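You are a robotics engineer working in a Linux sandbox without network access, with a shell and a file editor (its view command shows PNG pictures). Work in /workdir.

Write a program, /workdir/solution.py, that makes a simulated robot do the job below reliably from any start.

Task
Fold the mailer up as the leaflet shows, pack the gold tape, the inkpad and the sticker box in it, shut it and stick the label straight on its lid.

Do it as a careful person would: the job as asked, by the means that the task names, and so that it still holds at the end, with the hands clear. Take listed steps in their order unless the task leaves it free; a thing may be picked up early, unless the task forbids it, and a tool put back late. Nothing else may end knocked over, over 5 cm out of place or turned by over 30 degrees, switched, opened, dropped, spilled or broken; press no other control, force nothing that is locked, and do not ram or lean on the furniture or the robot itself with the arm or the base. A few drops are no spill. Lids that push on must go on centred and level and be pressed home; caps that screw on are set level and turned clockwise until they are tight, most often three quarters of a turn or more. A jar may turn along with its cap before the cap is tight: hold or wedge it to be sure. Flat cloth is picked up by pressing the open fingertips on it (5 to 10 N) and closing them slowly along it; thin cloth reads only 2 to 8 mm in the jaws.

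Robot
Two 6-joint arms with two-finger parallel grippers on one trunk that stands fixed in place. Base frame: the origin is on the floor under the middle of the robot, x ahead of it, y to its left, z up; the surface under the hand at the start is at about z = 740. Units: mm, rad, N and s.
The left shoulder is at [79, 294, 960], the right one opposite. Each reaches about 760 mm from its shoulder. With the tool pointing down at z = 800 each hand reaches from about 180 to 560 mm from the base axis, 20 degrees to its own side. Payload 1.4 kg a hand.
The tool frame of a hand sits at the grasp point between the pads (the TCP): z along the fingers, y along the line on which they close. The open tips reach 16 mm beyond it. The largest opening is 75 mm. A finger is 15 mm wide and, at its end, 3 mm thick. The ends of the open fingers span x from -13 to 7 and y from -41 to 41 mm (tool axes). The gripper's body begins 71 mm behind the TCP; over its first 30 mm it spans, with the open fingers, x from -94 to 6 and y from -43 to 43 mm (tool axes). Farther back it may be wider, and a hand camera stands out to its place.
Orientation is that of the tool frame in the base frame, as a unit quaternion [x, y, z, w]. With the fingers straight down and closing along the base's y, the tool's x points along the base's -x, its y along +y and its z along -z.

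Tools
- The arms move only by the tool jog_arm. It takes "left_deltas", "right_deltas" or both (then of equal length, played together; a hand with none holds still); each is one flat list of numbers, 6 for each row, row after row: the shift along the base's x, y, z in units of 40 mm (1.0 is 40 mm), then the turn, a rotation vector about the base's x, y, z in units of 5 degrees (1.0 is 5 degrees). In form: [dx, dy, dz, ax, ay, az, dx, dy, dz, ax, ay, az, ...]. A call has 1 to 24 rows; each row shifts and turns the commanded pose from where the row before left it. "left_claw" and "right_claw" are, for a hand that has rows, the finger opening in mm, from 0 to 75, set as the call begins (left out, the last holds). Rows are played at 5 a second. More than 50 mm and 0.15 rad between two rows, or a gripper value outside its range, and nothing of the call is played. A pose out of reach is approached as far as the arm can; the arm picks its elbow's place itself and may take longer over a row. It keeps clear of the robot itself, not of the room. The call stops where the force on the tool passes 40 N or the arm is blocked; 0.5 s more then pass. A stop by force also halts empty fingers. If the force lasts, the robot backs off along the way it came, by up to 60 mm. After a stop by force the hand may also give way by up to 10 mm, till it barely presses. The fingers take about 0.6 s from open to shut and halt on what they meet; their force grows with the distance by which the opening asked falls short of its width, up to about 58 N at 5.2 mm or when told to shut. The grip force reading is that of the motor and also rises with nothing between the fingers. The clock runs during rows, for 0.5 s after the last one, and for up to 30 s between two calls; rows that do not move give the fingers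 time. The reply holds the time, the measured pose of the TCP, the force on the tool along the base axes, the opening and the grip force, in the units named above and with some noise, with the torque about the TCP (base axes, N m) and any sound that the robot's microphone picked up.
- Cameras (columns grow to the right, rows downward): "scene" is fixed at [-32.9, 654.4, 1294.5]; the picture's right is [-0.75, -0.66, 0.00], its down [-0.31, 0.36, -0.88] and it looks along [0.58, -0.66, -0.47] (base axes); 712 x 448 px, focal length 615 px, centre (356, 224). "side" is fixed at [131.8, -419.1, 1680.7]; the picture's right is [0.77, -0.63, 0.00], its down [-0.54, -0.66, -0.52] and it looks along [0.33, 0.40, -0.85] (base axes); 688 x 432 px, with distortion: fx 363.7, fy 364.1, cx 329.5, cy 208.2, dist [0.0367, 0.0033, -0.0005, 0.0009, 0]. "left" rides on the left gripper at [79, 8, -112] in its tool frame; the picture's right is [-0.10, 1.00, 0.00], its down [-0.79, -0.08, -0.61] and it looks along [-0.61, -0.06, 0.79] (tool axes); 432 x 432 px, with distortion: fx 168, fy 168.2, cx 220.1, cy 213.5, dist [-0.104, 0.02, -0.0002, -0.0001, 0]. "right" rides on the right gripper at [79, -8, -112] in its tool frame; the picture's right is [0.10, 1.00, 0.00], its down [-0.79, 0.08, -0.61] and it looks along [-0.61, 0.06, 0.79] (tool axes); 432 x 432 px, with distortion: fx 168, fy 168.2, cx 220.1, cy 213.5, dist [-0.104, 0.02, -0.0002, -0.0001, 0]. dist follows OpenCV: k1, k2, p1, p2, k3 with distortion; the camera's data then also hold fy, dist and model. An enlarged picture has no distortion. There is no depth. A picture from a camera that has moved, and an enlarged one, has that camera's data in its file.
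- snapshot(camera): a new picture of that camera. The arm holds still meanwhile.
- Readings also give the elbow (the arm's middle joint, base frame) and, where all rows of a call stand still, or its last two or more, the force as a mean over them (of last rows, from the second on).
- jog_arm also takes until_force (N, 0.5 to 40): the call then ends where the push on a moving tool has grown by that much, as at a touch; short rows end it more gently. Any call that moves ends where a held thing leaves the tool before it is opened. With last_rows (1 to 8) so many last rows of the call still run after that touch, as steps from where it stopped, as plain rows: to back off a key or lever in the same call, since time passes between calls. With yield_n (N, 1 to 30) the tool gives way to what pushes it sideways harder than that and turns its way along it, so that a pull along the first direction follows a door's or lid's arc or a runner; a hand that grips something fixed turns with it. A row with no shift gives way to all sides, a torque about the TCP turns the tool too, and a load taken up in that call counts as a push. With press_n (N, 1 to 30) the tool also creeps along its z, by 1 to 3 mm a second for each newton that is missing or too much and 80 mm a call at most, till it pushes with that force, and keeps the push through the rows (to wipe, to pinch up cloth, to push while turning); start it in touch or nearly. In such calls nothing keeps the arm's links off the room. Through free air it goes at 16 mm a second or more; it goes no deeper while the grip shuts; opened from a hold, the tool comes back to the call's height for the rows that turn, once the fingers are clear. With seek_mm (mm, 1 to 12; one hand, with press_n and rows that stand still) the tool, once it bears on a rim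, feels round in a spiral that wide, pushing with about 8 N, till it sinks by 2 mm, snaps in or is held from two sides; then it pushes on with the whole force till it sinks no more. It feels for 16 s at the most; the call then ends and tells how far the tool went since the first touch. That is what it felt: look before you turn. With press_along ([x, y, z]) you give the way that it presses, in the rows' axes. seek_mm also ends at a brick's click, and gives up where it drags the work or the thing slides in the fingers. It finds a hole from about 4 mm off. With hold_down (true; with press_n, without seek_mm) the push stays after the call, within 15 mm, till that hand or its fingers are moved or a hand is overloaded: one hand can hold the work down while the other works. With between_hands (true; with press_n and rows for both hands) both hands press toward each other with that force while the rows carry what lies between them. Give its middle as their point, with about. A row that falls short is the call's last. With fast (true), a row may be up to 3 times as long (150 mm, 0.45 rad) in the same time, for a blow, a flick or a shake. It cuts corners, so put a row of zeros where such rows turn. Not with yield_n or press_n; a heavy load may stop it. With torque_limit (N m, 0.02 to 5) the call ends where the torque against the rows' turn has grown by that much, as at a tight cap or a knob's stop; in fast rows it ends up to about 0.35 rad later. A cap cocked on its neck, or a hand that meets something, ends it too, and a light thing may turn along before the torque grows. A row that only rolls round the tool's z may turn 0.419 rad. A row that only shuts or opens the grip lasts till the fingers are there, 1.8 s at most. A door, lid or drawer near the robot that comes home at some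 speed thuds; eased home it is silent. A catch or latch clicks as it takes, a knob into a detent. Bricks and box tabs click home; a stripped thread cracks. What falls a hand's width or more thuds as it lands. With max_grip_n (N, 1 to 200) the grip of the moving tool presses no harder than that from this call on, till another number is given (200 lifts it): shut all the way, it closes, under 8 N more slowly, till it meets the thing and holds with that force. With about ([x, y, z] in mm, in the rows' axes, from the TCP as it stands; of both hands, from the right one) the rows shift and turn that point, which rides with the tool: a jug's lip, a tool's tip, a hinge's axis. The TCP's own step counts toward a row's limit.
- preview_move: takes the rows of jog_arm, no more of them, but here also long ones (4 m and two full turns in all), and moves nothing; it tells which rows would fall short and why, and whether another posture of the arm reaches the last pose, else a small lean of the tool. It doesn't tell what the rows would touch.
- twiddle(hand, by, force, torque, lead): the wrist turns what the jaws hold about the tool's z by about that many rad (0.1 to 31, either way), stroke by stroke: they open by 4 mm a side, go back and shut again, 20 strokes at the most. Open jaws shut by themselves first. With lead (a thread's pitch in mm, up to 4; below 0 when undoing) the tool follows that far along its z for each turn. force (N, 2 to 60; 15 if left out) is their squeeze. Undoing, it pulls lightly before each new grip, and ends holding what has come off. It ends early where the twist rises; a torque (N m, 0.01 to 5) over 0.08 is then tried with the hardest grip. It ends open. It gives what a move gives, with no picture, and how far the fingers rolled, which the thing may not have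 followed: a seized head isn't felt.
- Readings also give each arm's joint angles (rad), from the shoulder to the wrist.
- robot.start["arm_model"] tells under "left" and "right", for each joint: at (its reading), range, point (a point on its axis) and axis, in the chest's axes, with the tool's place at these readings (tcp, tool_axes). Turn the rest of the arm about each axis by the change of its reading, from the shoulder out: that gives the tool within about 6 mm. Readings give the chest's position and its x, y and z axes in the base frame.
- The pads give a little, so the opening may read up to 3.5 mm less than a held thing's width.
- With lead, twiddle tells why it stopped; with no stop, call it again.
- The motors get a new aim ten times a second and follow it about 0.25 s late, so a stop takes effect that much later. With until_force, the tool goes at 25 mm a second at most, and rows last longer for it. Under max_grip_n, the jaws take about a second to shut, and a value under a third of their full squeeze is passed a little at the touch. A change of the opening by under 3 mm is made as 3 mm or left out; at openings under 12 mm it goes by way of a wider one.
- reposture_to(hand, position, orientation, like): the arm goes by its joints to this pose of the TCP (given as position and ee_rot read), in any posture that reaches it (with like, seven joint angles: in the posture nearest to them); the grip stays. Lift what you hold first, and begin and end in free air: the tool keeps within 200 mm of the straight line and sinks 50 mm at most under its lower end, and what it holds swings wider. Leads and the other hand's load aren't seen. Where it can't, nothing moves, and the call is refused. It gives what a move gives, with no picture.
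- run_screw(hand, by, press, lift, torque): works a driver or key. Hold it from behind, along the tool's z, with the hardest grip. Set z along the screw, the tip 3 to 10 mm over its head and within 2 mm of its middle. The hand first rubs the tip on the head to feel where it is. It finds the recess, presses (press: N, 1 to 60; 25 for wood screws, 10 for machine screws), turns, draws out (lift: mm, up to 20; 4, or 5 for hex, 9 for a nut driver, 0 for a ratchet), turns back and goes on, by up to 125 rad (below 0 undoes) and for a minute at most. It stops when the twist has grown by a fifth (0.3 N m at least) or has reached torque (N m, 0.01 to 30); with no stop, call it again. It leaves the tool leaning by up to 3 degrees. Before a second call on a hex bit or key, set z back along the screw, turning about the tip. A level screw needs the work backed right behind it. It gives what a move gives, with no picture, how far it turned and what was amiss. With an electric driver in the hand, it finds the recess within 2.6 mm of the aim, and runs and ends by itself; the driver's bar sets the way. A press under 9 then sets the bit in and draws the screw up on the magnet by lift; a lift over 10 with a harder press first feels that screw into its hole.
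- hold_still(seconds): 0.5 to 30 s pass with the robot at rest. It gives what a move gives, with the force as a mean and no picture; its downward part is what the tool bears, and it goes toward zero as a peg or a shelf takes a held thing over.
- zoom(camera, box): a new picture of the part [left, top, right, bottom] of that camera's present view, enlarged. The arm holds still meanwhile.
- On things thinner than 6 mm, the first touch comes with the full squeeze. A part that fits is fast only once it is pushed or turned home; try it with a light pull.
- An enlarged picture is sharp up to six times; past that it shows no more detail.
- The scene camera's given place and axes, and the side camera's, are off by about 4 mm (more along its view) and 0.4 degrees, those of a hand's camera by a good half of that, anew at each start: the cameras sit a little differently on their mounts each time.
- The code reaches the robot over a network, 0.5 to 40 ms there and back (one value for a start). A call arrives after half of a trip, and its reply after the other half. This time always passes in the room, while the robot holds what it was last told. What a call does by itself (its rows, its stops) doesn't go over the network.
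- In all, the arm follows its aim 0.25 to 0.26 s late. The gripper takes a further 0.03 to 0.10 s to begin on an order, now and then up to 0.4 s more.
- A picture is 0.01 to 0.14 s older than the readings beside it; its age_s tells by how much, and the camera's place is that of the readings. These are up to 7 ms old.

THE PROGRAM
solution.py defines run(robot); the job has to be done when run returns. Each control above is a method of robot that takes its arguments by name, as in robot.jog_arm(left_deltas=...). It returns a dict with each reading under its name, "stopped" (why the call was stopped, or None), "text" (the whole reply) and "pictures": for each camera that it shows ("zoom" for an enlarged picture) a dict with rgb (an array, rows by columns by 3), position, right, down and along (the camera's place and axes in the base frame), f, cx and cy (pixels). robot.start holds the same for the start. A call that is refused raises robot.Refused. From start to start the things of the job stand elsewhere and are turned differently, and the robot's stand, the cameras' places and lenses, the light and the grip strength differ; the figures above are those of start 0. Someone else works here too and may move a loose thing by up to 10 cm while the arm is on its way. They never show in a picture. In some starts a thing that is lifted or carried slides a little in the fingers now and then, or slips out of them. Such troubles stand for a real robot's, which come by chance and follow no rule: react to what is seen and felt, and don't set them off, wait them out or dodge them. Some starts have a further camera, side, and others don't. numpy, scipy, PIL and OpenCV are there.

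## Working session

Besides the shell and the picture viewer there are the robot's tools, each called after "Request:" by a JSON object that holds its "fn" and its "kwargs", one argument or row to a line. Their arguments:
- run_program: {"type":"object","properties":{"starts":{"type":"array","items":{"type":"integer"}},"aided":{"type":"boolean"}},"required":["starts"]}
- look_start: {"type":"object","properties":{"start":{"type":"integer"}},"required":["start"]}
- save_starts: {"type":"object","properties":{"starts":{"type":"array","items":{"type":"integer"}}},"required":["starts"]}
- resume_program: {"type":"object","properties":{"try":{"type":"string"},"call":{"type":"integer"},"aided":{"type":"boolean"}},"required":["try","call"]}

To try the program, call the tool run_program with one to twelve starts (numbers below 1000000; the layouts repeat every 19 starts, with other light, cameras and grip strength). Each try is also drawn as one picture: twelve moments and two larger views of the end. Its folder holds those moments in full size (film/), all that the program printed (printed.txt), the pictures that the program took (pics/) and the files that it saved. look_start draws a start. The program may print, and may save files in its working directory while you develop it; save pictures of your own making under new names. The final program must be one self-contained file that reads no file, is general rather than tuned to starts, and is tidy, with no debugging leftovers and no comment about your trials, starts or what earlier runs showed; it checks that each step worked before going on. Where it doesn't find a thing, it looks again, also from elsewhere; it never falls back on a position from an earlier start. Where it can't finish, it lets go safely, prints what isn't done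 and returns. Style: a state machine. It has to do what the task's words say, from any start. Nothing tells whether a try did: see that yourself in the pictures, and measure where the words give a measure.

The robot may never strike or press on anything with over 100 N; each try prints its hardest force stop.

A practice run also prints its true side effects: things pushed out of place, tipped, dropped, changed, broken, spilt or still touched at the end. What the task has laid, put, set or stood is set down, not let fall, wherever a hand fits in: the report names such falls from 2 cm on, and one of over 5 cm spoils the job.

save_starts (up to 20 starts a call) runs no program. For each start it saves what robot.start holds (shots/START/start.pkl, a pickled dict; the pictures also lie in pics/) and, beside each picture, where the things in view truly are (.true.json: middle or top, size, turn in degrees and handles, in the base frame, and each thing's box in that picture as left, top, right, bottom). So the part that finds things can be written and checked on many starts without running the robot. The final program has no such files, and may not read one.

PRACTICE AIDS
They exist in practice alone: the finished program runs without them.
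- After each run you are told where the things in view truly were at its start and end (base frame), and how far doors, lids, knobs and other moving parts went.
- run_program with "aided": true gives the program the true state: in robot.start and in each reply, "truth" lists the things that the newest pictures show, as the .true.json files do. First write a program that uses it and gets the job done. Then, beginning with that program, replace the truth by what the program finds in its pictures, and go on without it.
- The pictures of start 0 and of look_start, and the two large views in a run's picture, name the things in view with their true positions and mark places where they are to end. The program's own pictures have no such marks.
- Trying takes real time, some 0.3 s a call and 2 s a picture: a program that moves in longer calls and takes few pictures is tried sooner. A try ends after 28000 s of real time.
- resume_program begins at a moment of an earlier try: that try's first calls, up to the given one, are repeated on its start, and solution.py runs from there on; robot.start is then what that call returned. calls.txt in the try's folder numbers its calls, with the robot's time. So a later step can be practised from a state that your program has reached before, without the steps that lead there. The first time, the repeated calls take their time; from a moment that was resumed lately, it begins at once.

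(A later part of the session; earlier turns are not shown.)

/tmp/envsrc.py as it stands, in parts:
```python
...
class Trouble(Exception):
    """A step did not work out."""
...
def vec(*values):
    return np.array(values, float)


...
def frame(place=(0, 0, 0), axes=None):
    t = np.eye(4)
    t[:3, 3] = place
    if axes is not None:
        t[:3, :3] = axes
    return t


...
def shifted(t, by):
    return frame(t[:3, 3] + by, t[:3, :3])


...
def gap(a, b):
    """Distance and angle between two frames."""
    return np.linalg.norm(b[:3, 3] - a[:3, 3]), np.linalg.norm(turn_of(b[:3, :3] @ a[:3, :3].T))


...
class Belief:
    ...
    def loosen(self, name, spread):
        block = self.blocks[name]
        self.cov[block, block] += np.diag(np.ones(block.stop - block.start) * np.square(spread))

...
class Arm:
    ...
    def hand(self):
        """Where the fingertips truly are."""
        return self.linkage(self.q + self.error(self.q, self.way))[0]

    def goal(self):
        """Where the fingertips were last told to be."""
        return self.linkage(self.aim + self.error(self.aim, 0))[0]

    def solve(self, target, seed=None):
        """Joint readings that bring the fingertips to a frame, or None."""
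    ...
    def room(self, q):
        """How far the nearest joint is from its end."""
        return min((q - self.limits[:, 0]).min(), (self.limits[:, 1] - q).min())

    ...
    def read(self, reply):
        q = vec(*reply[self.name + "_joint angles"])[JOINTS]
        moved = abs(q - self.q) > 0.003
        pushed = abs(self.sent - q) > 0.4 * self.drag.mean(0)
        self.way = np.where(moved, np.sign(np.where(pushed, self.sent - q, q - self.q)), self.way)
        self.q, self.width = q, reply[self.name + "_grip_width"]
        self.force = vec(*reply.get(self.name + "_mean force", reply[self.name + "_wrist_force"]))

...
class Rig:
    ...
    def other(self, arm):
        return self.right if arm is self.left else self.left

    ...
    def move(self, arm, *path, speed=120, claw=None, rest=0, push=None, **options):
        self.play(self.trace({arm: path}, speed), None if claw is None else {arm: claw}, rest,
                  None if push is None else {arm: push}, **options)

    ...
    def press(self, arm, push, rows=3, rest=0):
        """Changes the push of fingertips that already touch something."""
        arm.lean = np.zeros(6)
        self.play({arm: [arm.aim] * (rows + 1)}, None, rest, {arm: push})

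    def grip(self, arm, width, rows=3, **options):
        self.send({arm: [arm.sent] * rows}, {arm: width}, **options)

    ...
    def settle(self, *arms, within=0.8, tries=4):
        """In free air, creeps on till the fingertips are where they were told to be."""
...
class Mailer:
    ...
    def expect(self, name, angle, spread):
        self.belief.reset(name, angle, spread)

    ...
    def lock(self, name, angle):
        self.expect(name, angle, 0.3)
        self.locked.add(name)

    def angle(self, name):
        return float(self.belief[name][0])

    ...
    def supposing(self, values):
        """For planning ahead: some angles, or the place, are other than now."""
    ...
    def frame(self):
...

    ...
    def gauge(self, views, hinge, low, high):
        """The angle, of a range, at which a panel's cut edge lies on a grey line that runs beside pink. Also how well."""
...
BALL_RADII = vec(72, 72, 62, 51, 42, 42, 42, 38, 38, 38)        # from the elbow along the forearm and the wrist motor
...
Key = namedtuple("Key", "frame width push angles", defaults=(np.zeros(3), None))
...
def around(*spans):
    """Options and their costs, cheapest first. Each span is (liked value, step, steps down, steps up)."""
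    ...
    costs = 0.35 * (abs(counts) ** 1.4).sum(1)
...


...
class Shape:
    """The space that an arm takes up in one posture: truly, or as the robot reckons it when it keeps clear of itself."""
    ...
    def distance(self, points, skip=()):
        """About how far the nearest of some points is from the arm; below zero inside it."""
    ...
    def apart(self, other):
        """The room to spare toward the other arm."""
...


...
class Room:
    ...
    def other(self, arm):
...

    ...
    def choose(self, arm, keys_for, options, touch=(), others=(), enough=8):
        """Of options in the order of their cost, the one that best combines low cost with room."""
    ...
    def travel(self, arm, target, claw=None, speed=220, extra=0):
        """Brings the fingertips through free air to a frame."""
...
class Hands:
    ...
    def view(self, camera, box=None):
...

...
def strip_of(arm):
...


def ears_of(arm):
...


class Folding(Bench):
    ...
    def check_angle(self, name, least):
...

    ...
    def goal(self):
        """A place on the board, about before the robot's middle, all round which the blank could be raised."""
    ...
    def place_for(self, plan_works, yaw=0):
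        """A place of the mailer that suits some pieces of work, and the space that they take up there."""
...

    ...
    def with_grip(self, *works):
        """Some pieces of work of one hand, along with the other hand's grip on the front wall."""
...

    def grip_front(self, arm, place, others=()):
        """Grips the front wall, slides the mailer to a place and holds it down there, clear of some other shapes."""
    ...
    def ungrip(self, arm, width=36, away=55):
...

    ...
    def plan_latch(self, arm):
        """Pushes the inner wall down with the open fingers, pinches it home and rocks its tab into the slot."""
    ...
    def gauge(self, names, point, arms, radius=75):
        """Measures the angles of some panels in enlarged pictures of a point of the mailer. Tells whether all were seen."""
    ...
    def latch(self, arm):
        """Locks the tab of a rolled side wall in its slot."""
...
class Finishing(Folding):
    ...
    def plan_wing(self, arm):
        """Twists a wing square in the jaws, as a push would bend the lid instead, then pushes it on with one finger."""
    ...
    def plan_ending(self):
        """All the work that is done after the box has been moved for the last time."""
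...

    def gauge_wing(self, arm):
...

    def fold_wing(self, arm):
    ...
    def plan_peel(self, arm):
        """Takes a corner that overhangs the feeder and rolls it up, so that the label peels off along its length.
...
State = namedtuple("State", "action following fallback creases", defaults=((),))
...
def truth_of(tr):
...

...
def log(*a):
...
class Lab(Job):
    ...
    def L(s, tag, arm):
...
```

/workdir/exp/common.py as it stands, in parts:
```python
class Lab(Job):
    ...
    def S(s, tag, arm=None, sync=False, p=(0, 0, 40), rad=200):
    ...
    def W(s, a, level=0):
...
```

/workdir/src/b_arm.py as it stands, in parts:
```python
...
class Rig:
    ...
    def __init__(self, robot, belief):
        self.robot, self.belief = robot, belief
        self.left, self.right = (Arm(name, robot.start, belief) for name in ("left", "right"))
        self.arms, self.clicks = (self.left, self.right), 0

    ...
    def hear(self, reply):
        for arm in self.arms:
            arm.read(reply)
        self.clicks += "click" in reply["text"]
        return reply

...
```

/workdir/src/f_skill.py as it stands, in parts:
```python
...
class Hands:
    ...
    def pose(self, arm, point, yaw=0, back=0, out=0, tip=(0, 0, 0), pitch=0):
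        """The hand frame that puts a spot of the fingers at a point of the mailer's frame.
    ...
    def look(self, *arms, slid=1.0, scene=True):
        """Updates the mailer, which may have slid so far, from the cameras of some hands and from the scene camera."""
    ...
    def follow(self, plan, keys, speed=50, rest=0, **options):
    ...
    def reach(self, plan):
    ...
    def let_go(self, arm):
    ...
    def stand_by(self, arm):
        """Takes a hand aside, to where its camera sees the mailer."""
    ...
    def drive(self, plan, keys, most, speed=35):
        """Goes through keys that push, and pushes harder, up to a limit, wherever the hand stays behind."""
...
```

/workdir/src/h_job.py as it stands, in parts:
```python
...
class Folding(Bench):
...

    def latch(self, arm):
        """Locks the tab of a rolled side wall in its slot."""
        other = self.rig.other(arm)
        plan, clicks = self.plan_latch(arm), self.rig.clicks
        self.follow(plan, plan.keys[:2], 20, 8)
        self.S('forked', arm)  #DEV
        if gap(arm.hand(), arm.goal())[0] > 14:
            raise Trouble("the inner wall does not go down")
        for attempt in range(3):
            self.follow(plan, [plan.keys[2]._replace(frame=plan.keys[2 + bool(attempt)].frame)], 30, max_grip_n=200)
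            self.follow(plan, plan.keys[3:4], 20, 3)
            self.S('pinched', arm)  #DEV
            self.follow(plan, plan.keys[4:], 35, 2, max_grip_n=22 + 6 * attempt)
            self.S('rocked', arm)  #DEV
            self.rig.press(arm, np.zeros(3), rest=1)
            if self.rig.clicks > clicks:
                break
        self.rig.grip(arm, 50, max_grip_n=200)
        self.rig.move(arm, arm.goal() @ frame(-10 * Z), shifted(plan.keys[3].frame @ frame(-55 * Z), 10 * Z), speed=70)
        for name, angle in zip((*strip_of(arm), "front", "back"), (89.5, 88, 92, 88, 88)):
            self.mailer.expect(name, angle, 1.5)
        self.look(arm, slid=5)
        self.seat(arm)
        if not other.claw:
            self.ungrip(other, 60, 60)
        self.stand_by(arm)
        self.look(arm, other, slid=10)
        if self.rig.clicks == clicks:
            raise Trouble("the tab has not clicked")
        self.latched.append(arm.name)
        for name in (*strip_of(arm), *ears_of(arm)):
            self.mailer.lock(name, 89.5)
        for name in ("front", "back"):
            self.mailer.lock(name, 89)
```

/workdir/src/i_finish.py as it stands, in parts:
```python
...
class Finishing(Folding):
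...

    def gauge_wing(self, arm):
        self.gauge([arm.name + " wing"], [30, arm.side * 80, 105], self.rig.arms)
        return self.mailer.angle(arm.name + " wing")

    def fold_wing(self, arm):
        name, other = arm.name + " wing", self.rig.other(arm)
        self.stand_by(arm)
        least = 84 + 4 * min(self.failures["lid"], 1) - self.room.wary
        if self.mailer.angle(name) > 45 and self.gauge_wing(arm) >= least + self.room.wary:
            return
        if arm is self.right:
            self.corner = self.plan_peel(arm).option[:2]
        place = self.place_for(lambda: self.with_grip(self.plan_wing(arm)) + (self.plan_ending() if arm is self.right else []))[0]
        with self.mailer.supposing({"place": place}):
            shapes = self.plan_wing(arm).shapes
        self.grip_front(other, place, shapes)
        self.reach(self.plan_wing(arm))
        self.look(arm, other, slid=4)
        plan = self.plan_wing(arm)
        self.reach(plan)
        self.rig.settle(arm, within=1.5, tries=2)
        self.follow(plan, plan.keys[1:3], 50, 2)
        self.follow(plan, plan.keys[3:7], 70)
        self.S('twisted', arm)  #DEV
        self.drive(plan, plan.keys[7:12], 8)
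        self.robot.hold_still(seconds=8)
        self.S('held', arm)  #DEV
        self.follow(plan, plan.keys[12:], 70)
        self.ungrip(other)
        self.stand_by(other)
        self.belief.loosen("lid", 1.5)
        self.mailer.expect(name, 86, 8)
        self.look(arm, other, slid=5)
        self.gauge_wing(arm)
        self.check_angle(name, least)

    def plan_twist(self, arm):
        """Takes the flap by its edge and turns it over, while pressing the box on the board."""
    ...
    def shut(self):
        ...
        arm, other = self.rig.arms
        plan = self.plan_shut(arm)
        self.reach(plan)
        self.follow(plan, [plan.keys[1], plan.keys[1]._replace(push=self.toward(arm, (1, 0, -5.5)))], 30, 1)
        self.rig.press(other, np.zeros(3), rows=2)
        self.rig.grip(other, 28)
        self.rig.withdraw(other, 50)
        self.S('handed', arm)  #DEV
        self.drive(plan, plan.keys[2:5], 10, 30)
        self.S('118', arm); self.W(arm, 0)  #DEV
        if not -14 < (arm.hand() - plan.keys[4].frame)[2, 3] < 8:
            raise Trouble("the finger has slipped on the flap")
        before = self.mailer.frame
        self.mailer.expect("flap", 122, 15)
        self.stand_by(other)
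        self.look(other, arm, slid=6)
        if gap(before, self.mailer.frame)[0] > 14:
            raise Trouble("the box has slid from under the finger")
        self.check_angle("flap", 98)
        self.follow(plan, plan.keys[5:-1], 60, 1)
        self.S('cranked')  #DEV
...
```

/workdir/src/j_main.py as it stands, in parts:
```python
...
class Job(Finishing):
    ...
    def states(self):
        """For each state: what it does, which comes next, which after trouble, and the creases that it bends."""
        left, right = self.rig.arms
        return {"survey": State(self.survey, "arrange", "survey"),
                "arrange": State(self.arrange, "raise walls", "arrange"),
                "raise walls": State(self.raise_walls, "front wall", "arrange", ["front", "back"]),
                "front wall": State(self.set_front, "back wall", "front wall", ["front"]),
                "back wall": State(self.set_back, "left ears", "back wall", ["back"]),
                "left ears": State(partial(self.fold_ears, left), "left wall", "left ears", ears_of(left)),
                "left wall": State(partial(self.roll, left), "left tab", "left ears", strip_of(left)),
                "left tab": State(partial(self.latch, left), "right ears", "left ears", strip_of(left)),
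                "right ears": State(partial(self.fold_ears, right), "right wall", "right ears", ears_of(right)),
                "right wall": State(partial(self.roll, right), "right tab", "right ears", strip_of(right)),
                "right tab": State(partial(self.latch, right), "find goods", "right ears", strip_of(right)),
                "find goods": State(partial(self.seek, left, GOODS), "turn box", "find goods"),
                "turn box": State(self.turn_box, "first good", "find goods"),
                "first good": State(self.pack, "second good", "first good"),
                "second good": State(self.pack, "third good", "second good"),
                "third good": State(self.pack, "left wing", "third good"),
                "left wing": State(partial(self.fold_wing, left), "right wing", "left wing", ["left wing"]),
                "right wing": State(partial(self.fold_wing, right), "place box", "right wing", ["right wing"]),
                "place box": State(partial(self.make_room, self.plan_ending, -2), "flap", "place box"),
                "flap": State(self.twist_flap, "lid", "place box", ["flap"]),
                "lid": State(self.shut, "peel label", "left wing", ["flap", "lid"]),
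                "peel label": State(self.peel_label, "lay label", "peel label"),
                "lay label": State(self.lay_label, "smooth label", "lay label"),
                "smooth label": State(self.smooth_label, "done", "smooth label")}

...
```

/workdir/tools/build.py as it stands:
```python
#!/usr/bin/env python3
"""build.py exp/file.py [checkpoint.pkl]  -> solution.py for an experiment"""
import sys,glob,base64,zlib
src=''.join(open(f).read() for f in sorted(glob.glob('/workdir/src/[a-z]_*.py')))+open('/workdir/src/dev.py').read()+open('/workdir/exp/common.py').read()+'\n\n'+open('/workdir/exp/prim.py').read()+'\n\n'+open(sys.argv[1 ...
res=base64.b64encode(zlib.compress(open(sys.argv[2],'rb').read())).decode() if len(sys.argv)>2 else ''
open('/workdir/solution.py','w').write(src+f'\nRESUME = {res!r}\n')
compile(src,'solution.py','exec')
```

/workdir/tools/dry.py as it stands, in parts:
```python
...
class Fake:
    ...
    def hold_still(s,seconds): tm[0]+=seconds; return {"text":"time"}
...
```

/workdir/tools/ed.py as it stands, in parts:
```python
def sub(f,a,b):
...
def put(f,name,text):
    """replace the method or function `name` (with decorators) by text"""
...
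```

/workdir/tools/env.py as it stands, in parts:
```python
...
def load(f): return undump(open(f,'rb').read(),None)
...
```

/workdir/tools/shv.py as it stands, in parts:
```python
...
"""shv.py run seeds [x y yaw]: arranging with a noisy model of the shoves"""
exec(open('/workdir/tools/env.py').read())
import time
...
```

View /tmp/m.png

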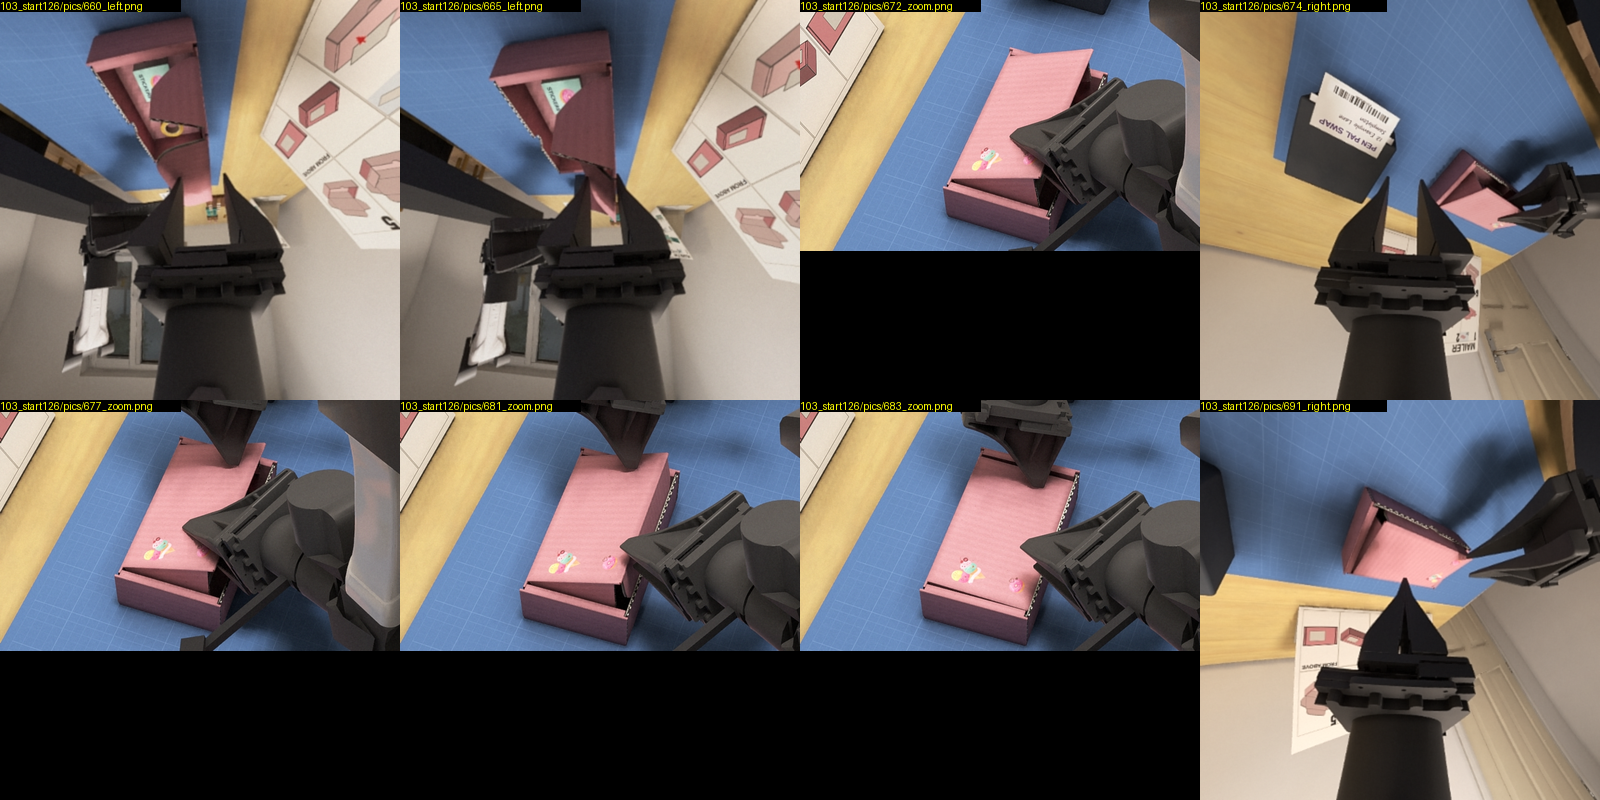

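```bash
cd /workdir && for f in runs/103_*/log.txt; do n=$(echo $f | cut -d/ -f2); echo "$n $(awk '/^== (left|right)_wing/{w=1} /^== place_box/{w=0} w' $f | awk '/^==/{printf "\n   %s ", $2} /^place /{printf "%s ", $2} / twisted /{t=substr($1,2); printf "tw %s ", $3" "$4} / held /{printf "| %d calls %s ", substr($1,2)-t, $3" "$4" "$5} /gauge/{printf "g%s/%s ", $5,$8}')"; done | cut -c1-170; sed -n '/def plan_wing/,/def plan_ending/p;/def lid_key/,/^$/p' src/i_finish.py
```

```text
103_start114 
   left_wing [430,-100,0] tw LW=81 [430,-101,753,-1,0] | 7 calls lid=-4 LW=153 [430,-101,753,-1,0] g90.0/90.6 
   right_wing [430,-10,0] tw RW=82 [431,-12,753,0,0] | 7 calls lid=-4 RW=148 [432,-11,753,0,0] g88.0/87.5 
103_start115 
   left_wing [405,50,-12] tw LW=81 [402,56,754,-11,0] | 7 calls lid=-4 LW=151 [402,55,753,-11,0] g90.0/89.3 
   right_wing [405,20,0] tw RW=81 [405,21,753,0,0] | 7 calls lid=-4 RW=146 [405,21,753,0,0] g76.0/86.2 
   right_wing1 g80.0/86.2 [405,20,0] tw RW=82 [403,25,753,0,0] | 7 calls RW=149 [403,25,753,0,0]  g90.0/88.8 
103_start116 
   left_wing [405,80,-12] tw LW=81 [400,84,754,-10,1] | 7 calls lid=-4 LW=148 [401,84,753,-11,0] g90.0/87.5 
   right_wing [405,50,0] tw RW=80 [402,52,753,0,0] | 7 calls lid=-4 RW=146 [402,53,753,0,0] g76.0/86.6 
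   right_wing1 g76.0/86.6 [405,50,0] tw RW=81 [404,52,753,0,0] | 7 calls lid=-4 RW=149 [404,53,753,0,0] g90.0/89.2 
103_start118 
   left_wing [405,80,-12] tw LW=81 [403,79,754,-11,0] | 7 calls lid=-5 LW=139 [405,77,754,-13,0] g82.0/81.8 
   left_wing1 g80.0/81.8 [405,20,-12] tw [405,21,753,-12,0]  | 7 calls lid=-5 LW=156 [405,21,753,-12,0] g76.0/92.8 
   left_wing2 g86.0/92.8 
   right_wing [405,20,0] tw RW=82 [405,18,753,0,0] | 7 calls lid=-5 RW=146 [405,18,753,0,0] g88.0/86.3 
103_start122 
103_start123 
   left_wing [430,20,0] tw LW=81 [430,17,753,0,0] | 7 calls lid=-5 LW=146 [431,17,753,0,0] g88.0/86.4 
   right_wing [430,80,0] tw RW=82 [431,74,754,0,0] | 7 calls lid=-5 RW=153 [431,75,753,0,0] g90.0/90.8 
103_start124 
   left_wing [380,20,0] tw LW=82 [378,21,754,0,0] | 7 calls lid=-4 LW=151 [379,20,753,0,0] g88.0/89.1 
   right_wing [430,20,0] tw RW=80 [426,22,753,0,0] | 7 calls lid=-4 RW=151 [427,22,753,0,0] g76.0/89.7 
   right_wing1 g82.0/89.7 [430,50,0] tw RW=82 [427,55,753,0,0] | 7 calls RW=150 [427,55,753,0,0]  g90.0/89.7 
103_start126 
   left_wing [380,20,-12] tw LW=80 [380,17,753,-13,0] | 7 calls lid=-5 LW=150 [380,17,753,-13,0] g88.0/88.6 
   right_wing [430,50,0] tw RW=81 [430,51,753,0,0] | 7 calls lid=-5 RW=152 [431,51,753,0,0] g90.0/90.2 
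   left_wing1 g70.0/88.6 None 
   left_wing2 g74.0/88.6 None 
   left_wing3 None 
   left_wing4 None 
103_start127 
   left_wing [430,80,0] tw LW=81 [428,79,754,0,0] | 7 calls lid=-5 LW=150 [429,79,753,0,0] g88.0/88.5 
   right_wing [455,20,0] tw RW=80 [453,22,753,0,0] | 7 calls lid=-4 RW=150 [453,22,753,0,0] g90.0/89.0 
103_start129 
   left_wing [405,20,0] tw LW=82 [403,19,754,0,0] | 7 calls lid=-4 LW=152 [403,19,753,0,0] g90.0/90.4 
   right_wing [405,20,0] tw RW=80 [403,21,753,0,0] | 7 calls lid=-5 RW=151 [404,21,753,0,0] g90.0/89.4 
103_start131 
   left_wing [405,20,0] tw LW=81 [403,21,754,0,0] | 7 calls lid=-4 LW=150 [403,20,753,0,0] g76.0/88.8 
   left_wing1 g84.0/88.8 
   right_wing [405,20,0] tw RW=80 [404,23,753,0,0] | 7 calls lid=-4 RW=151 [404,24,753,0,0] g88.0/89.1 
103_start132 
   left_wing [405,20,0] tw LW=81 [400,20,753,0,0] | 7 calls lid=-4 LW=150 [401,20,753,0,0] g78.0/89.1 
   left_wing1 g86.0/89.1 
   right_wing [430,20,0] tw RW=82 [431,19,753,0,0] | 7 calls lid=-4 RW=155 [432,20,753,0,0] g90.0/91.8 
    def lid_key(self, arm, name, x, y, out, width, push=(0, 0, 0), **angles):
        """The hand astride the lid or its flap, with these at some angles."""
        now = {**self.mailer.angles(), **angles}
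        pitch = 90 - now["back"] - now["lid"] - now["flap"] * (name == "flap")
        return Key(self.pose(arm, self.spot(arm, name, angles, x, y), -90, 0, out, pitch=pitch), width, self.toward(arm, push), angles)

    def plan_wing(self, arm):
        """Twists a wing square in the jaws, as a push would bend the lid instead, then pushes it on with one finger."""
        name, start = arm.name + " wing", self.mailer.angle(arm.name + " wing")

        def keys_for(out, x, twisted):
            def swung(angle):
                frames = panel_frames(self.mailer.frame, {**self.mailer.angles(), name: angle})
                return frames[name] @ inverse(frames["lid"]) @ self.lid_key(arm, "lid", x, 111, out, 0).frame

            def key(angle, width=0, away=0):
                return Key(swung(angle) @ frame(-away * Z), width, angles={name: angle})

            def push(angle, force):
                corner = carry(swung(angle), [-6.5, arm.side * CARD / 2, 0])
                t = frame(corner, swung(twisted)[:3, :3]) @ frame([6.5, -arm.side * 15, 0])
                way = 0.7 * (angle - 90) * DEG
                return Key(t, 30, self.toward(arm, force * vec(np.sin(way), -np.cos(way), 0)), {name: angle})

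            return [key(start, 30, 40), key(start, 30), *map(key, np.linspace(start, twisted, 5)),
                    *(push(angle, 3.4) for angle in np.linspace(twisted + 5, 148 + 6 * (start > 60), 5)), push(110, 2), key(twisted, 30), key(twisted, 30, 40)]

        return self.room.choose(arm, keys_for, around((50, 5, 1, 2), (154, 6, 1, 1), (82, 8, 1, 0)), (name,), enough=4)

    def plan_ending(self):
```

```bash
cd /workdir && sed -n '/    def gauge/,/^$/p' src/d_sight.py; sed -n '/    def edges/,/^$/p;/    def votes/,/^$/p' src/d_sight.py; grep -h "gauge [a-z]* wing" runs/103_start{115,124,131,132,118}/log.txt | head -30; ls runs/103_start131/v5* runs/103_start131/v6* | tr '\n' ' '
```

```text
    def gauge(self, views, hinge, low, high):
        """The angle, of a range, at which a panel's cut edge lies on a grey line that runs beside pink. Also how well."""
        pinks = [np.clip(np.log(cv2.GaussianBlur(view.rgb, (0, 0), 0.8) + 8) @ vec(1, -1, 0), 0.1, 0.5).astype(np.float32)
                 for view in views]
        rim, normals, cut = RIMS[hinge]
        angles, merits = np.arange(low, high + 1, 2.0), []
        for angle in angles:
            frames = panel_frames(self.frame, {**self.angles(), hinge: angle})
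            points, outward = carry(frames[hinge], rim[cut]), normals[cut] @ frames[hinge][:3, :3].T
            marks = []
            for view, pink in zip(views, pinks):
                sight, pixels = unit(points - view.eye), view.project(points)
                seen = ((sight * outward).sum(1) < -0.3) & view.shows(pixels) & ~view.hidden(points)
                seen &= card_depth(frames, view.eye, sight, HINGES.index(hinge)) > np.linalg.norm(points - view.eye, axis=1) - 3
                across = unit(cross(cross(frames[hinge][:3, 2], outward), sight))
                line = view.sample(view.project(points[:, None] + across[:, None] * vec(-3.5, -0.7, 0, 0.7, 3.5)[:, None]), pink)
                marks += list((0.3 * line[:, [0, 4]].min(1) + 0.7 * line[:, [0, 4]].max(1) - line[:, 1:4].mean(1))[seen])
            merits.append(sum(marks) / (len(marks) + 6))
        merits = np.convolve(merits, [0.25, 0.5, 0.25], "same")
        self.merits = merits  #DEV
        return angles[np.argmax(merits)], merits.max()

    def votes(self, near):
        """At a third of the size, how much each pixel speaks for card near a point, or against it unless an arm is in the way."""
        votes = np.select([is_pink(self.rgb, glare=False), is_pink(self.rgb), self.rgb.max(2) > 75], [1, 0.4, -1])
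        votes = cv2.resize(votes, None, fx=1 / 3, fy=1 / 3, interpolation=cv2.INTER_AREA)
        rays = self.rays(3 * np.argwhere(np.isfinite(votes))[:, ::-1] + 1)
        hidden = self.hidden(self.eye + rays * np.linalg.norm(near - self.eye)).reshape(votes.shape)
        return np.where(hidden, np.maximum(votes, 0), votes)

    def edges(self, view, frames):
        """Outline points that this view should show against something other than card."""
        owners, points, outward, tangents = [], [], [], []
        for k, (name, (rim, normals, cut)) in enumerate(RIMS.items()):
            t = frames[name]
            sight = unit(carry(inverse(t), view.eye) - rim)
            along = cross(Z, normals)
            across = unit(cross(along, sight))
            across *= np.sign((across * normals).sum(1))[:, None]
            local = rim + CARD / 2 * np.where(cut[:, None], np.sign(sight[:, 2:]) * Z, across)
            keep = abs(sight[:, 2]) > 0.15
            owners.append(np.full(keep.sum(), k))
            points.append(carry(t, local[keep]))
            outward.append(across[keep] @ t[:3, :3].T)
            tangents.append(along[keep] @ t[:3, :3].T)
        owners, points, outward, tangents = map(np.concatenate, (owners, points, outward, tangents))
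        distance = np.linalg.norm(points - view.eye, axis=1)
        pixel = (distance / view.focal[0])[:, None]
        good = view.shows(view.project(points), 5) & ~view.hidden(points)
        for inset in (0, 2):
            good &= card_depth(frames, view.eye, unit(points - inset * pixel * outward - view.eye), owners) > distance - 3
        clear = np.ones(len(points), bool)
        for reach in (1.5, 4):
            clear &= np.isinf(card_depth(frames, view.eye, unit(points + reach * pixel * outward - view.eye), owners))
        good &= clear
        return owners[good], points[good], outward[good], tangents[good]

#610 gauge left wing 90.0 0.19 true 89.3
#646 gauge right wing 76.0 0.15 true 86.2
#660 gauge right wing 80.0 0.11 true 86.2
#694 gauge right wing 90.0 0.14 true 88.8
#648 gauge left wing 88.0 0.19 true 89.1
#684 gauge right wing 76.0 0.12 true 89.7
#698 gauge right wing 82.0 0.15 true 89.7
#731 gauge right wing 90.0 0.14 true 89.7
#612 gauge left wing 76.0 0.14 true 88.8
#626 gauge left wing 84.0 0.13 true 88.8
#659 gauge right wing 88.0 0.15 true 89.1
#482 gauge left wing 78.0 0.11 true 89.1
#496 gauge left wing 86.0 0.12 true 89.1
#529 gauge right wing 90.0 0.17 true 91.8
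#551 gauge left wing 82.0 0.15 true 81.8
#565 gauge left wing 80.0 0.15 true 81.8
#599 gauge left wing 76.0 0.12 true 92.8
#613 gauge left wing 86.0 0.15 true 92.8
#647 gauge right wing 88.0 0.12 true 86.3
runs/103_start131/v511.pkl runs/103_start131/v524.pkl runs/103_start131/v542.pkl runs/103_start131/v56.pkl runs/103_start131/v560.pkl runs/103_start131/v579.pkl runs/103_start131/v590.pkl runs/103_start131/v61.pkl runs/103_start131/v610.pkl runs/103_start131/v612.pkl runs/103_start131/v623.pkl runs/103_start131/v626.pkl runs/103_start131/v637.pkl runs/103_start131/v657.pkl runs/103_start131/v659.pkl runs/103_start131/v663.pkl runs/103_start131/v670.pkl runs/103_start131/v685.pkl runs/103_start131/v689.pkl 
```

```bash
cd /workdir && cat > /tmp/a.py <<'E'
exec(open('/workdir/tools/env.py').read())
import re
np.set_printoptions(precision=2,linewidth=250)
for f in sorted(glob.glob('/workdir/runs/10[23]_*/log.txt')):
    for m in re.finditer(r'#(\d+) gauge (\w+ wing) ([\d.]+) ([\d.]+) true ([\d.]+)',open(f).read()):
        n,name,g,mer,tr=m.groups()
        if abs(float(g)-float(tr))<3.5 or float(mer)<.05: continue
        views,mailer,truths=load(f.replace('log.txt','v%s.pkl'%n))
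        for v in views: v.rgb=v.rgb.astype('f4')
        A=truth_of(sum(truths,[]))[1]
        out=[]
        for vs in (views,views[:1],views[1:]):
            a,b=mailer.gauge(vs,name,66,100); out.append((a,round(b,2)))
            if vs is views: M=mailer.merits
        print(f.split('/')[-2],n,name,tr,out,'lid %.1f/%s'%(mailer.angle('lid'),A.get('lid')),(100*M).round().astype(int))
E
python3 /tmp/a.py 2>&1 | sed 's/np.float64//g'
```

```text
102_start97 611 left wing 87.3 [((76.0), (0.09)), ((90.0), (0.16)), ((74.0), (0.08))] lid -1.0/-1.3 [ 1  1  3  5  7  9  7  0 -9 -9  0  8  9  4  0 -1  0  0]
102_start97 625 left wing 87.3 [((78.0), (0.11)), ((66.0), (0.0)), ((78.0), (0.11))] lid -0.6/None [ 0  1  3  6  8 10 11 11 10  9  6  2 -3 -6 -7 -7 -5 -2]
102_start97 692 right wing 89.1 [((76.0), (0.13)), ((80.0), (0.15)), ((90.0), (0.15))] lid -1.4/-1.4 [ 1  3  4  5  9 13 12  6 -3 -6 -2  6 10  8  2 -2 -2 -1]
103_start115 646 right wing 86.2 [((76.0), (0.15)), ((78.0), (0.14)), ((88.0), (0.2))] lid -1.3/-1.3 [ 1  3  4  6 11 15 12  1 -7 -2 10 14  8  0 -4 -4 -2 -1]
103_start115 660 right wing 86.2 [((80.0), (0.11)), ((80.0), (0.11)), ((66.0), (0.0))] lid -1.6/None [ 0  1  2  4  6  9 10 11 10  9  7  3 -2 -5 -7 -7 -5 -3]
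103_start116 725 right wing 86.6 [((76.0), (0.13)), ((78.0), (0.15)), ((88.0), (0.17))] lid -0.4/-1.4 [ 1  3  4  6 10 13 11  3 -3  2 11 13  7  0 -3 -3 -2 -1]
103_start116 739 right wing 86.6 [((76.0), (0.13)), ((76.0), (0.13)), ((66.0), (0.0))] lid -0.8/None [ 3  8 11 12 13 13 13 12 10  7  4  0 -5 -7 -8 -8 -6 -3]
103_start118 599 left wing 92.8 [((76.0), (0.12)), ((94.0), (0.19)), ((84.0), (0.12))] lid -0.2/-1.3 [ 2  3  4  6  9 12 10  4 -2 -3 -2  1  5 10 11  6  1 -1]
103_start118 613 left wing 92.8 [((86.0), (0.15)), ((66.0), (0.0)), ((86.0), (0.15))] lid -0.1/None [ 2  5  7  7  8  9 10 11 13 14 15 13  9  4  0 -3 -5 -3]
103_start124 684 right wing 89.7 [((76.0), (0.12)), ((78.0), (0.14)), ((92.0), (0.17))] lid -1.2/-1.3 [ 4  6  7  7  9 12 12  6 -2 -6 -3  4  9  9  3 -2 -3 -2]
103_start124 698 right wing 89.7 [((82.0), (0.15)), ((82.0), (0.15)), ((66.0), (0.0))] lid -1.6/None [ 2  7 10 10 11 12 14 15 15 15 14 13  9  3 -3 -6 -7 -5]
103_start131 612 left wing 88.8 [((76.0), (0.14)), ((88.0), (0.17)), ((78.0), (0.15))] lid -0.9/-1.3 [ 2  3  5  7 11 14 12  4 -2 -1  7 12  9  2 -3 -4 -3 -2]
103_start131 626 left wing 88.8 [((84.0), (0.13)), ((66.0), (0.0)), ((84.0), (0.13))] lid -1.6/None [ 0  0  0  0  2  4  7 10 12 13 12  8  3 -2 -5 -7 -6 -3]
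103_start132 482 left wing 89.1 [((78.0), (0.11)), ((90.0), (0.18)), ((78.0), (0.12))] lid -1.0/-1.3 [ 1  2  3  5  8 11 11  7 -1 -5 -1  7 11  8  1 -3 -2 -1]
```

```bash
cd /workdir && cat > /tmp/a.py <<'E'
exec(open('/workdir/tools/env.py').read())
import re
for f in sorted(glob.glob('/workdir/runs/10[23]_*/log.txt')):
    out=[]
    for m in re.finditer(r'#(\d+) gauge (\w+ wing) ([\d.]+) ([\d.]+) true ([\d.]+)',open(f).read()):
        n,name,g,mer,tr=m.groups()
        views,mailer,truths=load(f.replace('log.txt','v%s.pkl'%n))
        for v in views: v.rgb=v.rgb.astype('f4')
        a,b=mailer.gauge([views[name[0]=='r']],name,0,124)
        out.append('%s %s: %+.0f %.2f (bel %+.0f)'%(name[0],tr,a-float(tr),b,mailer.angle(name)-float(tr)))
    print(f.split('/')[-2],' | '.join(out))
E
python3 /tmp/a.py 2>&1
```

```text
102_start101 l 89.0: -1 0.19 (bel -3) | r 89.6: +0 0.16 (bel -2)
102_start103 l 85.3: +1 0.17 (bel +3) | r 84.9: +1 0.17 (bel +4)
102_start104 l 86.0: +0 0.16 (bel -2) | r 87.0: +1 0.18 (bel +2)
102_start105 
102_start106 l 92.1: -0 0.19 (bel -1) | r 87.7: +0 0.19 (bel -2)
102_start107 l 87.7: -2 0.17 (bel -1) | r 91.3: +1 0.17 (bel -2)
102_start108 l 1.4: +5 0.04 (bel +47)
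102_start110 l 89.1: +1 0.18 (bel -1) | r 88.9: +1 0.16 (bel -1)
102_start112 
102_start96 l 88.8: -1 0.19 (bel +1) | r 84.5: +2 0.17 (bel +1)
102_start97 l 87.3: +3 0.16 (bel -3) | l 87.3: -79 0.00 (bel -5) | l 93.7: +0 0.18 (bel -3) | r 89.1: +1 0.15 (bel -5) | r 89.1: -87 0.00 (bel -29)
102_start99 l 88.9: +1 0.16 (bel -2) | r 91.2: +1 0.17 (bel -2)
103_start114 l 90.6: -1 0.20 (bel -2) | r 87.5: +2 0.15 (bel +1)
103_start115 l 89.3: +1 0.19 (bel -1) | r 86.2: +2 0.20 (bel -0) | r 86.2: -86 0.00 (bel -31) | r 88.8: +1 0.20 (bel -2)
103_start116 l 87.5: +2 0.15 (bel -1) | r 86.6: +1 0.17 (bel -3) | r 86.6: -75 0.00 (bel -22) | r 89.2: +1 0.17 (bel -3)
103_start118 l 81.8: +0 0.13 (bel +3) | l 81.8: -72 0.01 (bel -10) | l 92.8: +1 0.19 (bel -5) | l 92.8: -77 0.00 (bel -24) | r 86.3: +2 0.16 (bel +1)
103_start122 
103_start123 l 86.4: +2 0.18 (bel +0) | r 90.8: +1 0.19 (bel +1)
103_start124 l 89.1: -1 0.19 (bel -3) | r 89.7: +2 0.17 (bel -3) | r 89.7: -88 0.00 (bel -25) | r 89.7: +0 0.16 (bel -4)
103_start126 l 88.6: -1 0.19 (bel +1) | r 90.2: -0 0.18 (bel -2) | l 88.6: -19 0.00 (bel -10) | l 88.6: -15 0.00 (bel -29)
103_start127 l 88.5: -0 0.16 (bel -2) | r 89.0: +1 0.17 (bel -2)
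103_start129 l 90.4: -0 0.19 (bel -0) | r 89.4: +1 0.15 (bel -3)
103_start131 l 88.8: -1 0.17 (bel -3) | l 88.8: -89 0.00 (bel -7) | r 89.1: +1 0.19 (bel -3)
103_start132 l 89.1: +1 0.18 (bel -5) | l 89.1: -89 0.00 (bel -22) | r 91.8: +0 0.18 (bel -3)
```

```bash
cd /workdir && cat > /tmp/a.py <<'E'
exec(open('/workdir/tools/env.py').read())
for f in sorted(glob.glob('/workdir/runs/10[23]_*/ck_left_tab.pkl')):
    s=load(f)[0]; arm=s.left
    plan=s.plan_latch(arm); oth=s.room.other(arm)
    k=plan.keys[-1]; sh=Shape(arm,arm.solve(k.frame),k.width)
    o=oth[0]
    links=(np.linalg.norm(sh.balls[:, None] - o.balls, axis=2) - BALL_RADII[:, None] - BALL_RADII)
    print(f.split('/')[-2], s.belief['place'].round(), plan.option, 'prop' if not s.right.claw else '-', 'apart %.0f'%sh.apart(o), 'skin %.0f %.0f links %.0f'%(sh.distance(o.skin), o.distance(sh.skin), links.min()), np.unravel_index(links.argmin(),links.shape), sh.balls[[6,9]].round().tolist())
E
python3 /tmp/a.py 2>&1 | sed 's/np.int64//g'
```

```text
102_start101 [404.  17.  -0.] [-14.  24.] - apart 36 skin 45 45 links 142 ((9), (9)) [[348.0, 58.0, 1012.0], [404.0, 9.0, 952.0]]
102_start103 [355.  16. -12.] [-14.  24.] - apart 36 skin 45 45 links 128 ((9), (9)) [[302.0, 71.0, 1011.0], [358.0, 15.0, 958.0]]
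102_start104 [406.  15.  -0.] [-14.  24.] - apart 36 skin 45 45 links 143 ((9), (9)) [[351.0, 54.0, 1013.0], [405.0, 5.0, 952.0]]
102_start106 [406.  15.  -1.] [-14.  24.] - apart 36 skin 45 45 links 142 ((9), (9)) [[350.0, 56.0, 1012.0], [407.0, 8.0, 953.0]]
102_start107 [405.  73.  -1.] [-14.  24.] - apart 36 skin 45 45 links 136 ((9), (9)) [[343.0, 118.0, 1011.0], [410.0, 76.0, 959.0]]
102_start108 [432.  17.  -1.] [-14.  24.] - apart 36 skin 45 45 links 143 ((9), (9)) [[375.0, 60.0, 1012.0], [433.0, 12.0, 954.0]]
102_start110 [379.  13. -13.] [-14.  24.] - apart 36 skin 45 45 links 132 ((9), (9)) [[327.0, 69.0, 1011.0], [386.0, 14.0, 959.0]]
102_start96 [406.  14.  -0.] [-14.  24.] - apart 36 skin 45 45 links 142 ((9), (9)) [[352.0, 55.0, 1013.0], [405.0, 5.0, 951.0]]
102_start97 [405.  16. -13.] [-14.  24.] - apart 36 skin 45 45 links 134 ((9), (9)) [[351.0, 73.0, 1010.0], [413.0, 20.0, 960.0]]
102_start99 [404.  15.  -1.] [-14.  24.] - apart 36 skin 45 45 links 143 ((9), (9)) [[349.0, 55.0, 1013.0], [404.0, 5.0, 952.0]]
103_start114 [403.  16.  -1.] [-14.  20.] - apart 36 skin 45 45 links 140 ((9), (9)) [[363.0, 55.0, 1015.0], [417.0, 9.0, 951.0]]
103_start115 [404.  13.  -0.] [-14.  24.] - apart 36 skin 45 45 links 142 ((9), (9)) [[349.0, 54.0, 1013.0], [402.0, 4.0, 951.0]]
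103_start116 [406.  16. -13.] [-14.  24.] - apart 36 skin 45 45 links 134 ((9), (9)) [[351.0, 72.0, 1011.0], [413.0, 19.0, 961.0]]
103_start118 [405.  14.  -1.] [-14.  24.] - apart 36 skin 45 45 links 143 ((9), (9)) [[351.0, 55.0, 1012.0], [405.0, 5.0, 951.0]]
103_start122 [345.  19. -19.] [-20.  24.] prop apart 11 skin 33 42 links 109 ((9), (8)) [[290.0, 82.0, 1011.0], [348.0, 24.0, 962.0]]
103_start123 [403.  15.  -1.] [-14.  20.] - apart 36 skin 45 45 links 141 ((9), (9)) [[365.0, 53.0, 1014.0], [417.0, 6.0, 949.0]]
103_start124 [382.  16. -13.] [-14.  24.] - apart 36 skin 45 45 links 132 ((9), (9)) [[329.0, 71.0, 1011.0], [390.0, 18.0, 960.0]]
103_start126 [410.  74.  -2.] [-14.  24.] - apart 36 skin 45 45 links 136 ((9), (9)) [[346.0, 119.0, 1011.0], [415.0, 77.0, 960.0]]
103_start127 [429.  14.  -1.] [-14.  24.] - apart 36 skin 45 45 links 144 ((9), (9)) [[372.0, 56.0, 1012.0], [430.0, 8.0, 954.0]]
103_start129 [378.  16. -13.] [-14.  24.] - apart 36 skin 45 45 links 132 ((9), (9)) [[326.0, 71.0, 1011.0], [385.0, 16.0, 959.0]]
103_start131 [406.  15.  -1.] [-14.  24.] - apart 36 skin 45 45 links 142 ((9), (9)) [[351.0, 57.0, 1012.0], [407.0, 8.0, 953.0]]
103_start132 [404.  16.  -1.] [-14.  24.] - apart 36 skin 45 45 links 143 ((9), (9)) [[350.0, 58.0, 1012.0], [405.0, 8.0, 952.0]]
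```

```bash
cd /workdir && cat > /tmp/e.py <<'E'
exec(open('/workdir/tools/ed.py').read())
put('h','seat','''    def plan_seat(self, arm):
        def keys_for(x, out, back):
            return [Key(self.pose(arm, vec(x, 87, z), -90, back, out), 24, -push * Z) for z, push in ((68, 0), (55, 1), (52, 16))]

        return self.room.choose(arm, keys_for, around((-8, 6, 2, 1), (0, 5, 1, 2), (0, 4, 0, 2)), (*strip_of(arm), *ears_of(arm)),
                                self.room.other(arm), enough=5)
''')
put('h','latch','''    def latch(self, arm):
        """Rocks the tab of a rolled side wall into its slot, where it clicks."""
        plan = self.plan_latch(arm)
        self.follow(plan, plan.keys[:2], 20, 8)
        self.S('forked', arm)  #DEV
        if gap(arm.hand(), arm.goal())[0] > 14:
            raise Trouble("the inner wall does not go down")
        for attempt in range(3):
            self.follow(plan, [plan.keys[2]._replace(frame=plan.keys[2 + bool(attempt)].frame)], 30, max_grip_n=200)
            self.follow(plan, plan.keys[3:4], 20, 3)
            self.S('pinched', arm)  #DEV
            for keys in (plan.keys[4:6], plan.keys[6:]):
                if not self.rig.clicked:
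                    with suppress(Trouble):
                        self.follow(plan, keys, 35, 2, max_grip_n=22 + 6 * attempt)
                    self.S('rocked', arm)  #DEV
            self.rig.press(arm, np.zeros(3), rest=1)
            if self.rig.clicked:
                break
        else:
            raise Trouble("the tab has not clicked")
        self.latched.append(arm.name)
        for name, angle in zip((*strip_of(arm), "front", "back"), (89.5, 88, 92, 88, 88)):
            self.mailer.expect(name, angle, 1.5)
        with suppress(Trouble):
            self.rig.grip(arm, 50, max_grip_n=200)
            self.rig.move(arm, arm.goal() @ frame(-10 * Z), shifted(plan.keys[3].frame @ frame(-55 * Z), 10 * Z), speed=70)

    def seat(self, arm):
        """Presses on top of a side wall, so that its tab goes all the way in."""
        other = self.rig.other(arm)
        self.look(arm, slid=5)
        plan = self.plan_seat(arm)
        self.reach(plan)
        self.rig.settle(arm, within=1.5, tries=2)
        self.follow(plan, plan.keys[1:2], 25)
        self.follow(plan, plan.keys[2:], 4, 5)
        self.S('seated', arm)  #DEV
        self.let_go(arm)
        if not other.claw:
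            self.ungrip(other, 60, 60)
        self.stand_by(arm)
        self.look(arm, other, slid=10)
        self.rig.clicked = False
        for name in (*strip_of(arm), *ears_of(arm)):
            self.mailer.lock(name, 89.5)
        for name in ("front", "back"):
            self.mailer.lock(name, 89)
''')
sub('b','self.arms, self.clicks = (self.left, self.right), 0','self.arms, self.clicked = (self.left, self.right), False')
sub('b','self.clicks += "click" in reply["text"]','self.clicked |= "click" in reply["text"]')
sub('j','''"left tab": State(partial(self.latch, left), "right ears", "left ears", strip_of(left)),''','''"left tab": State(partial(self.latch, left), "left seat", "left ears", strip_of(left)),
                "left seat": State(partial(self.seat, left), "right ears", "left seat"),''')
sub('j','''"right tab": State(partial(self.latch, right), "find goods", "right ears", strip_of(right)),''','''"right tab": State(partial(self.latch, right), "right seat", "right ears", strip_of(right)),
                "right seat": State(partial(self.seat, right), "find goods", "right seat"),''')
put('i','gauge_wing','''    def gauge_wing(self, arm):
        self.gauge([arm.name + " wing"], [30, arm.side * 80, 105], [arm])
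        return self.mailer.angle(arm.name + " wing")
''')
put('i','fold_wing','''    def fold_wing(self, arm):
        """Bends a wing of the lid square, unless it turns out to be so already."""
        name, other = arm.name + " wing", self.rig.other(arm)
        self.stand_by(arm)
        least = 84 + 4 * min(self.failures["lid"], 1)
        if arm is self.right:
            self.corner = self.plan_peel(arm).option[:2]
        place = self.place_for(lambda: self.with_grip(self.plan_wing(arm)) + (self.plan_ending() if arm is self.right else []))[0]
        with self.mailer.supposing({"place": place}):
            shapes = self.plan_wing(arm).shapes
        self.grip_front(other, place, shapes)
        plan, bent = self.plan_wing(arm), self.mailer.angle(name) > 45
        self.room.travel(arm, plan.keys[-bent].frame, 30)
        self.look(arm, other, slid=4)
        if not bent or self.gauge_wing(arm) < least:
            plan = self.plan_wing(arm)
            self.reach(plan)
            self.rig.settle(arm, within=1.5, tries=2)
            self.follow(plan, plan.keys[1:3], 50, 2)
            self.follow(plan, plan.keys[3:7], 70)
            self.S('twisted', arm)  #DEV
            self.drive(plan, plan.keys[7:12], 8)
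            self.robot.hold_still(seconds=8)
            self.S('held', arm)  #DEV
            self.follow(plan, plan.keys[12:], 70)
            self.mailer.expect(name, 86, 8)
        self.ungrip(other)
        self.stand_by(other)
        self.belief.loosen("lid", 1.5)
        self.look(arm, other, slid=5)
        self.gauge_wing(arm)
        self.check_angle(name, least - self.room.wary)
''')
sub('i','''        self.drive(plan, plan.keys[2:5], 10, 30)
        self.S('118', arm); self.W(arm, 0)  #DEV
        if not -14 < (arm.hand() - plan.keys[4].frame)[2, 3] < 8:
            raise Trouble("the finger has slipped on the flap")
''','''        self.drive(plan, plan.keys[2:4], 10, 30)
        self.drive(plan, plan.keys[4:5], 10, 30)
        self.S('118', arm); self.W(arm, 0)  #DEV
        sunk = (plan.keys[4].frame - arm.hand())[2, 3]
        if not -8 < sunk < 16:
            raise Trouble("the finger has slipped on the flap")
        if sunk > 6:                                            # a flap that is bent too far does not hold the lid shut
            self.rig.move(arm, shifted(plan.keys[4].frame, (sunk - 3) * Z), speed=20, rest=1)
            self.S('eased', arm); self.W(arm, 0)  #DEV
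''')
E
python3 /tmp/e.py; grep -n "clicks\|def reach" -A0 src/*.py tools/dry.py exp/common.py; sed -n '/def reach/,/^$/p;/def let_go/,/^$/p' src/f_skill.py; cat exp/e1.py; grep -n "click" tools/dry.py
```

```text
src/f_skill.py:71:    def reach(self, plan):
--
src/h_job.py:462:        """Rocks the tab of a rolled side wall into its slot, where it clicks."""
--
tools/dry.py:20:    self.clicks+=1;tm[0]+=max(map(len,orders.values()))*.2+.5
    def reach(self, plan):
        try:
            self.room.travel(plan.arm, plan.keys[0].frame, plan.keys[0].width)
        except Trouble:
            log('second way:', trace())  #DEV
            self.room.travel(plan.arm, plan.keys[0].frame, plan.keys[0].width, extra=15 * plan.arm.adrift)

    def let_go(self, arm):
        if arm.push.any():
            self.rig.press(arm, np.zeros(3), rows=2)
            self.rig.withdraw(arm, 12, 8)

def experiment(s, rig, L, R):
    s.work()
20:    self.clicks+=1;tm[0]+=max(map(len,orders.values()))*.2+.5
```

```bash
cd /workdir && cat > /tmp/e.py <<'E'
exec(open('/workdir/tools/ed.py').read())
sub('h','''            for keys in (plan.keys[4:6], plan.keys[6:]):
                if not self.rig.clicked:
                    with suppress(Trouble):
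                        self.follow(plan, keys, 35, 2, max_grip_n=22 + 6 * attempt)
                    self.S('rocked', arm)  #DEV
''','''            with suppress(Trouble):                             # the click alone tells whether the tab is in
                self.follow(plan, plan.keys[4:], 35, 2, max_grip_n=22 + 6 * attempt)
            self.S('rocked', arm)  #DEV
''')
sub('i','self.room.travel(arm, plan.keys[-bent].frame, 30)','self.reach(plan._replace(keys=plan.keys[-1:]) if bent else plan)')
sub('tools/dry.py','self.clicks+=1','self.clicked=True')
E
python3 /tmp/e.py; cat > exp/e2.py <<'E'
def experiment(s, rig, L, R):
    rig.clicked = False
    arm = L
    plan = s.plan_latch(arm)
    s.follow(plan, plan.keys[:2], 20, 8)
    s.follow(plan, plan.keys[2:3], 30, max_grip_n=200)
    s.follow(plan, plan.keys[3:4], 20, 3)
    for k in plan.keys[4:]:
        with suppress(Trouble):
            s.follow(plan, [k], 35, 2, max_grip_n=22)
        log(L.q.round(2), L.sent.round(2), R.q.round(2), rig.clicked)
        s.view('scene'); 'side' in s.fixed and s.view('side'); s.view('right')
E
tools/build.py exp/e2.py runs/103_start122/ck_left_tab.pkl
```

```text
(no output)
```

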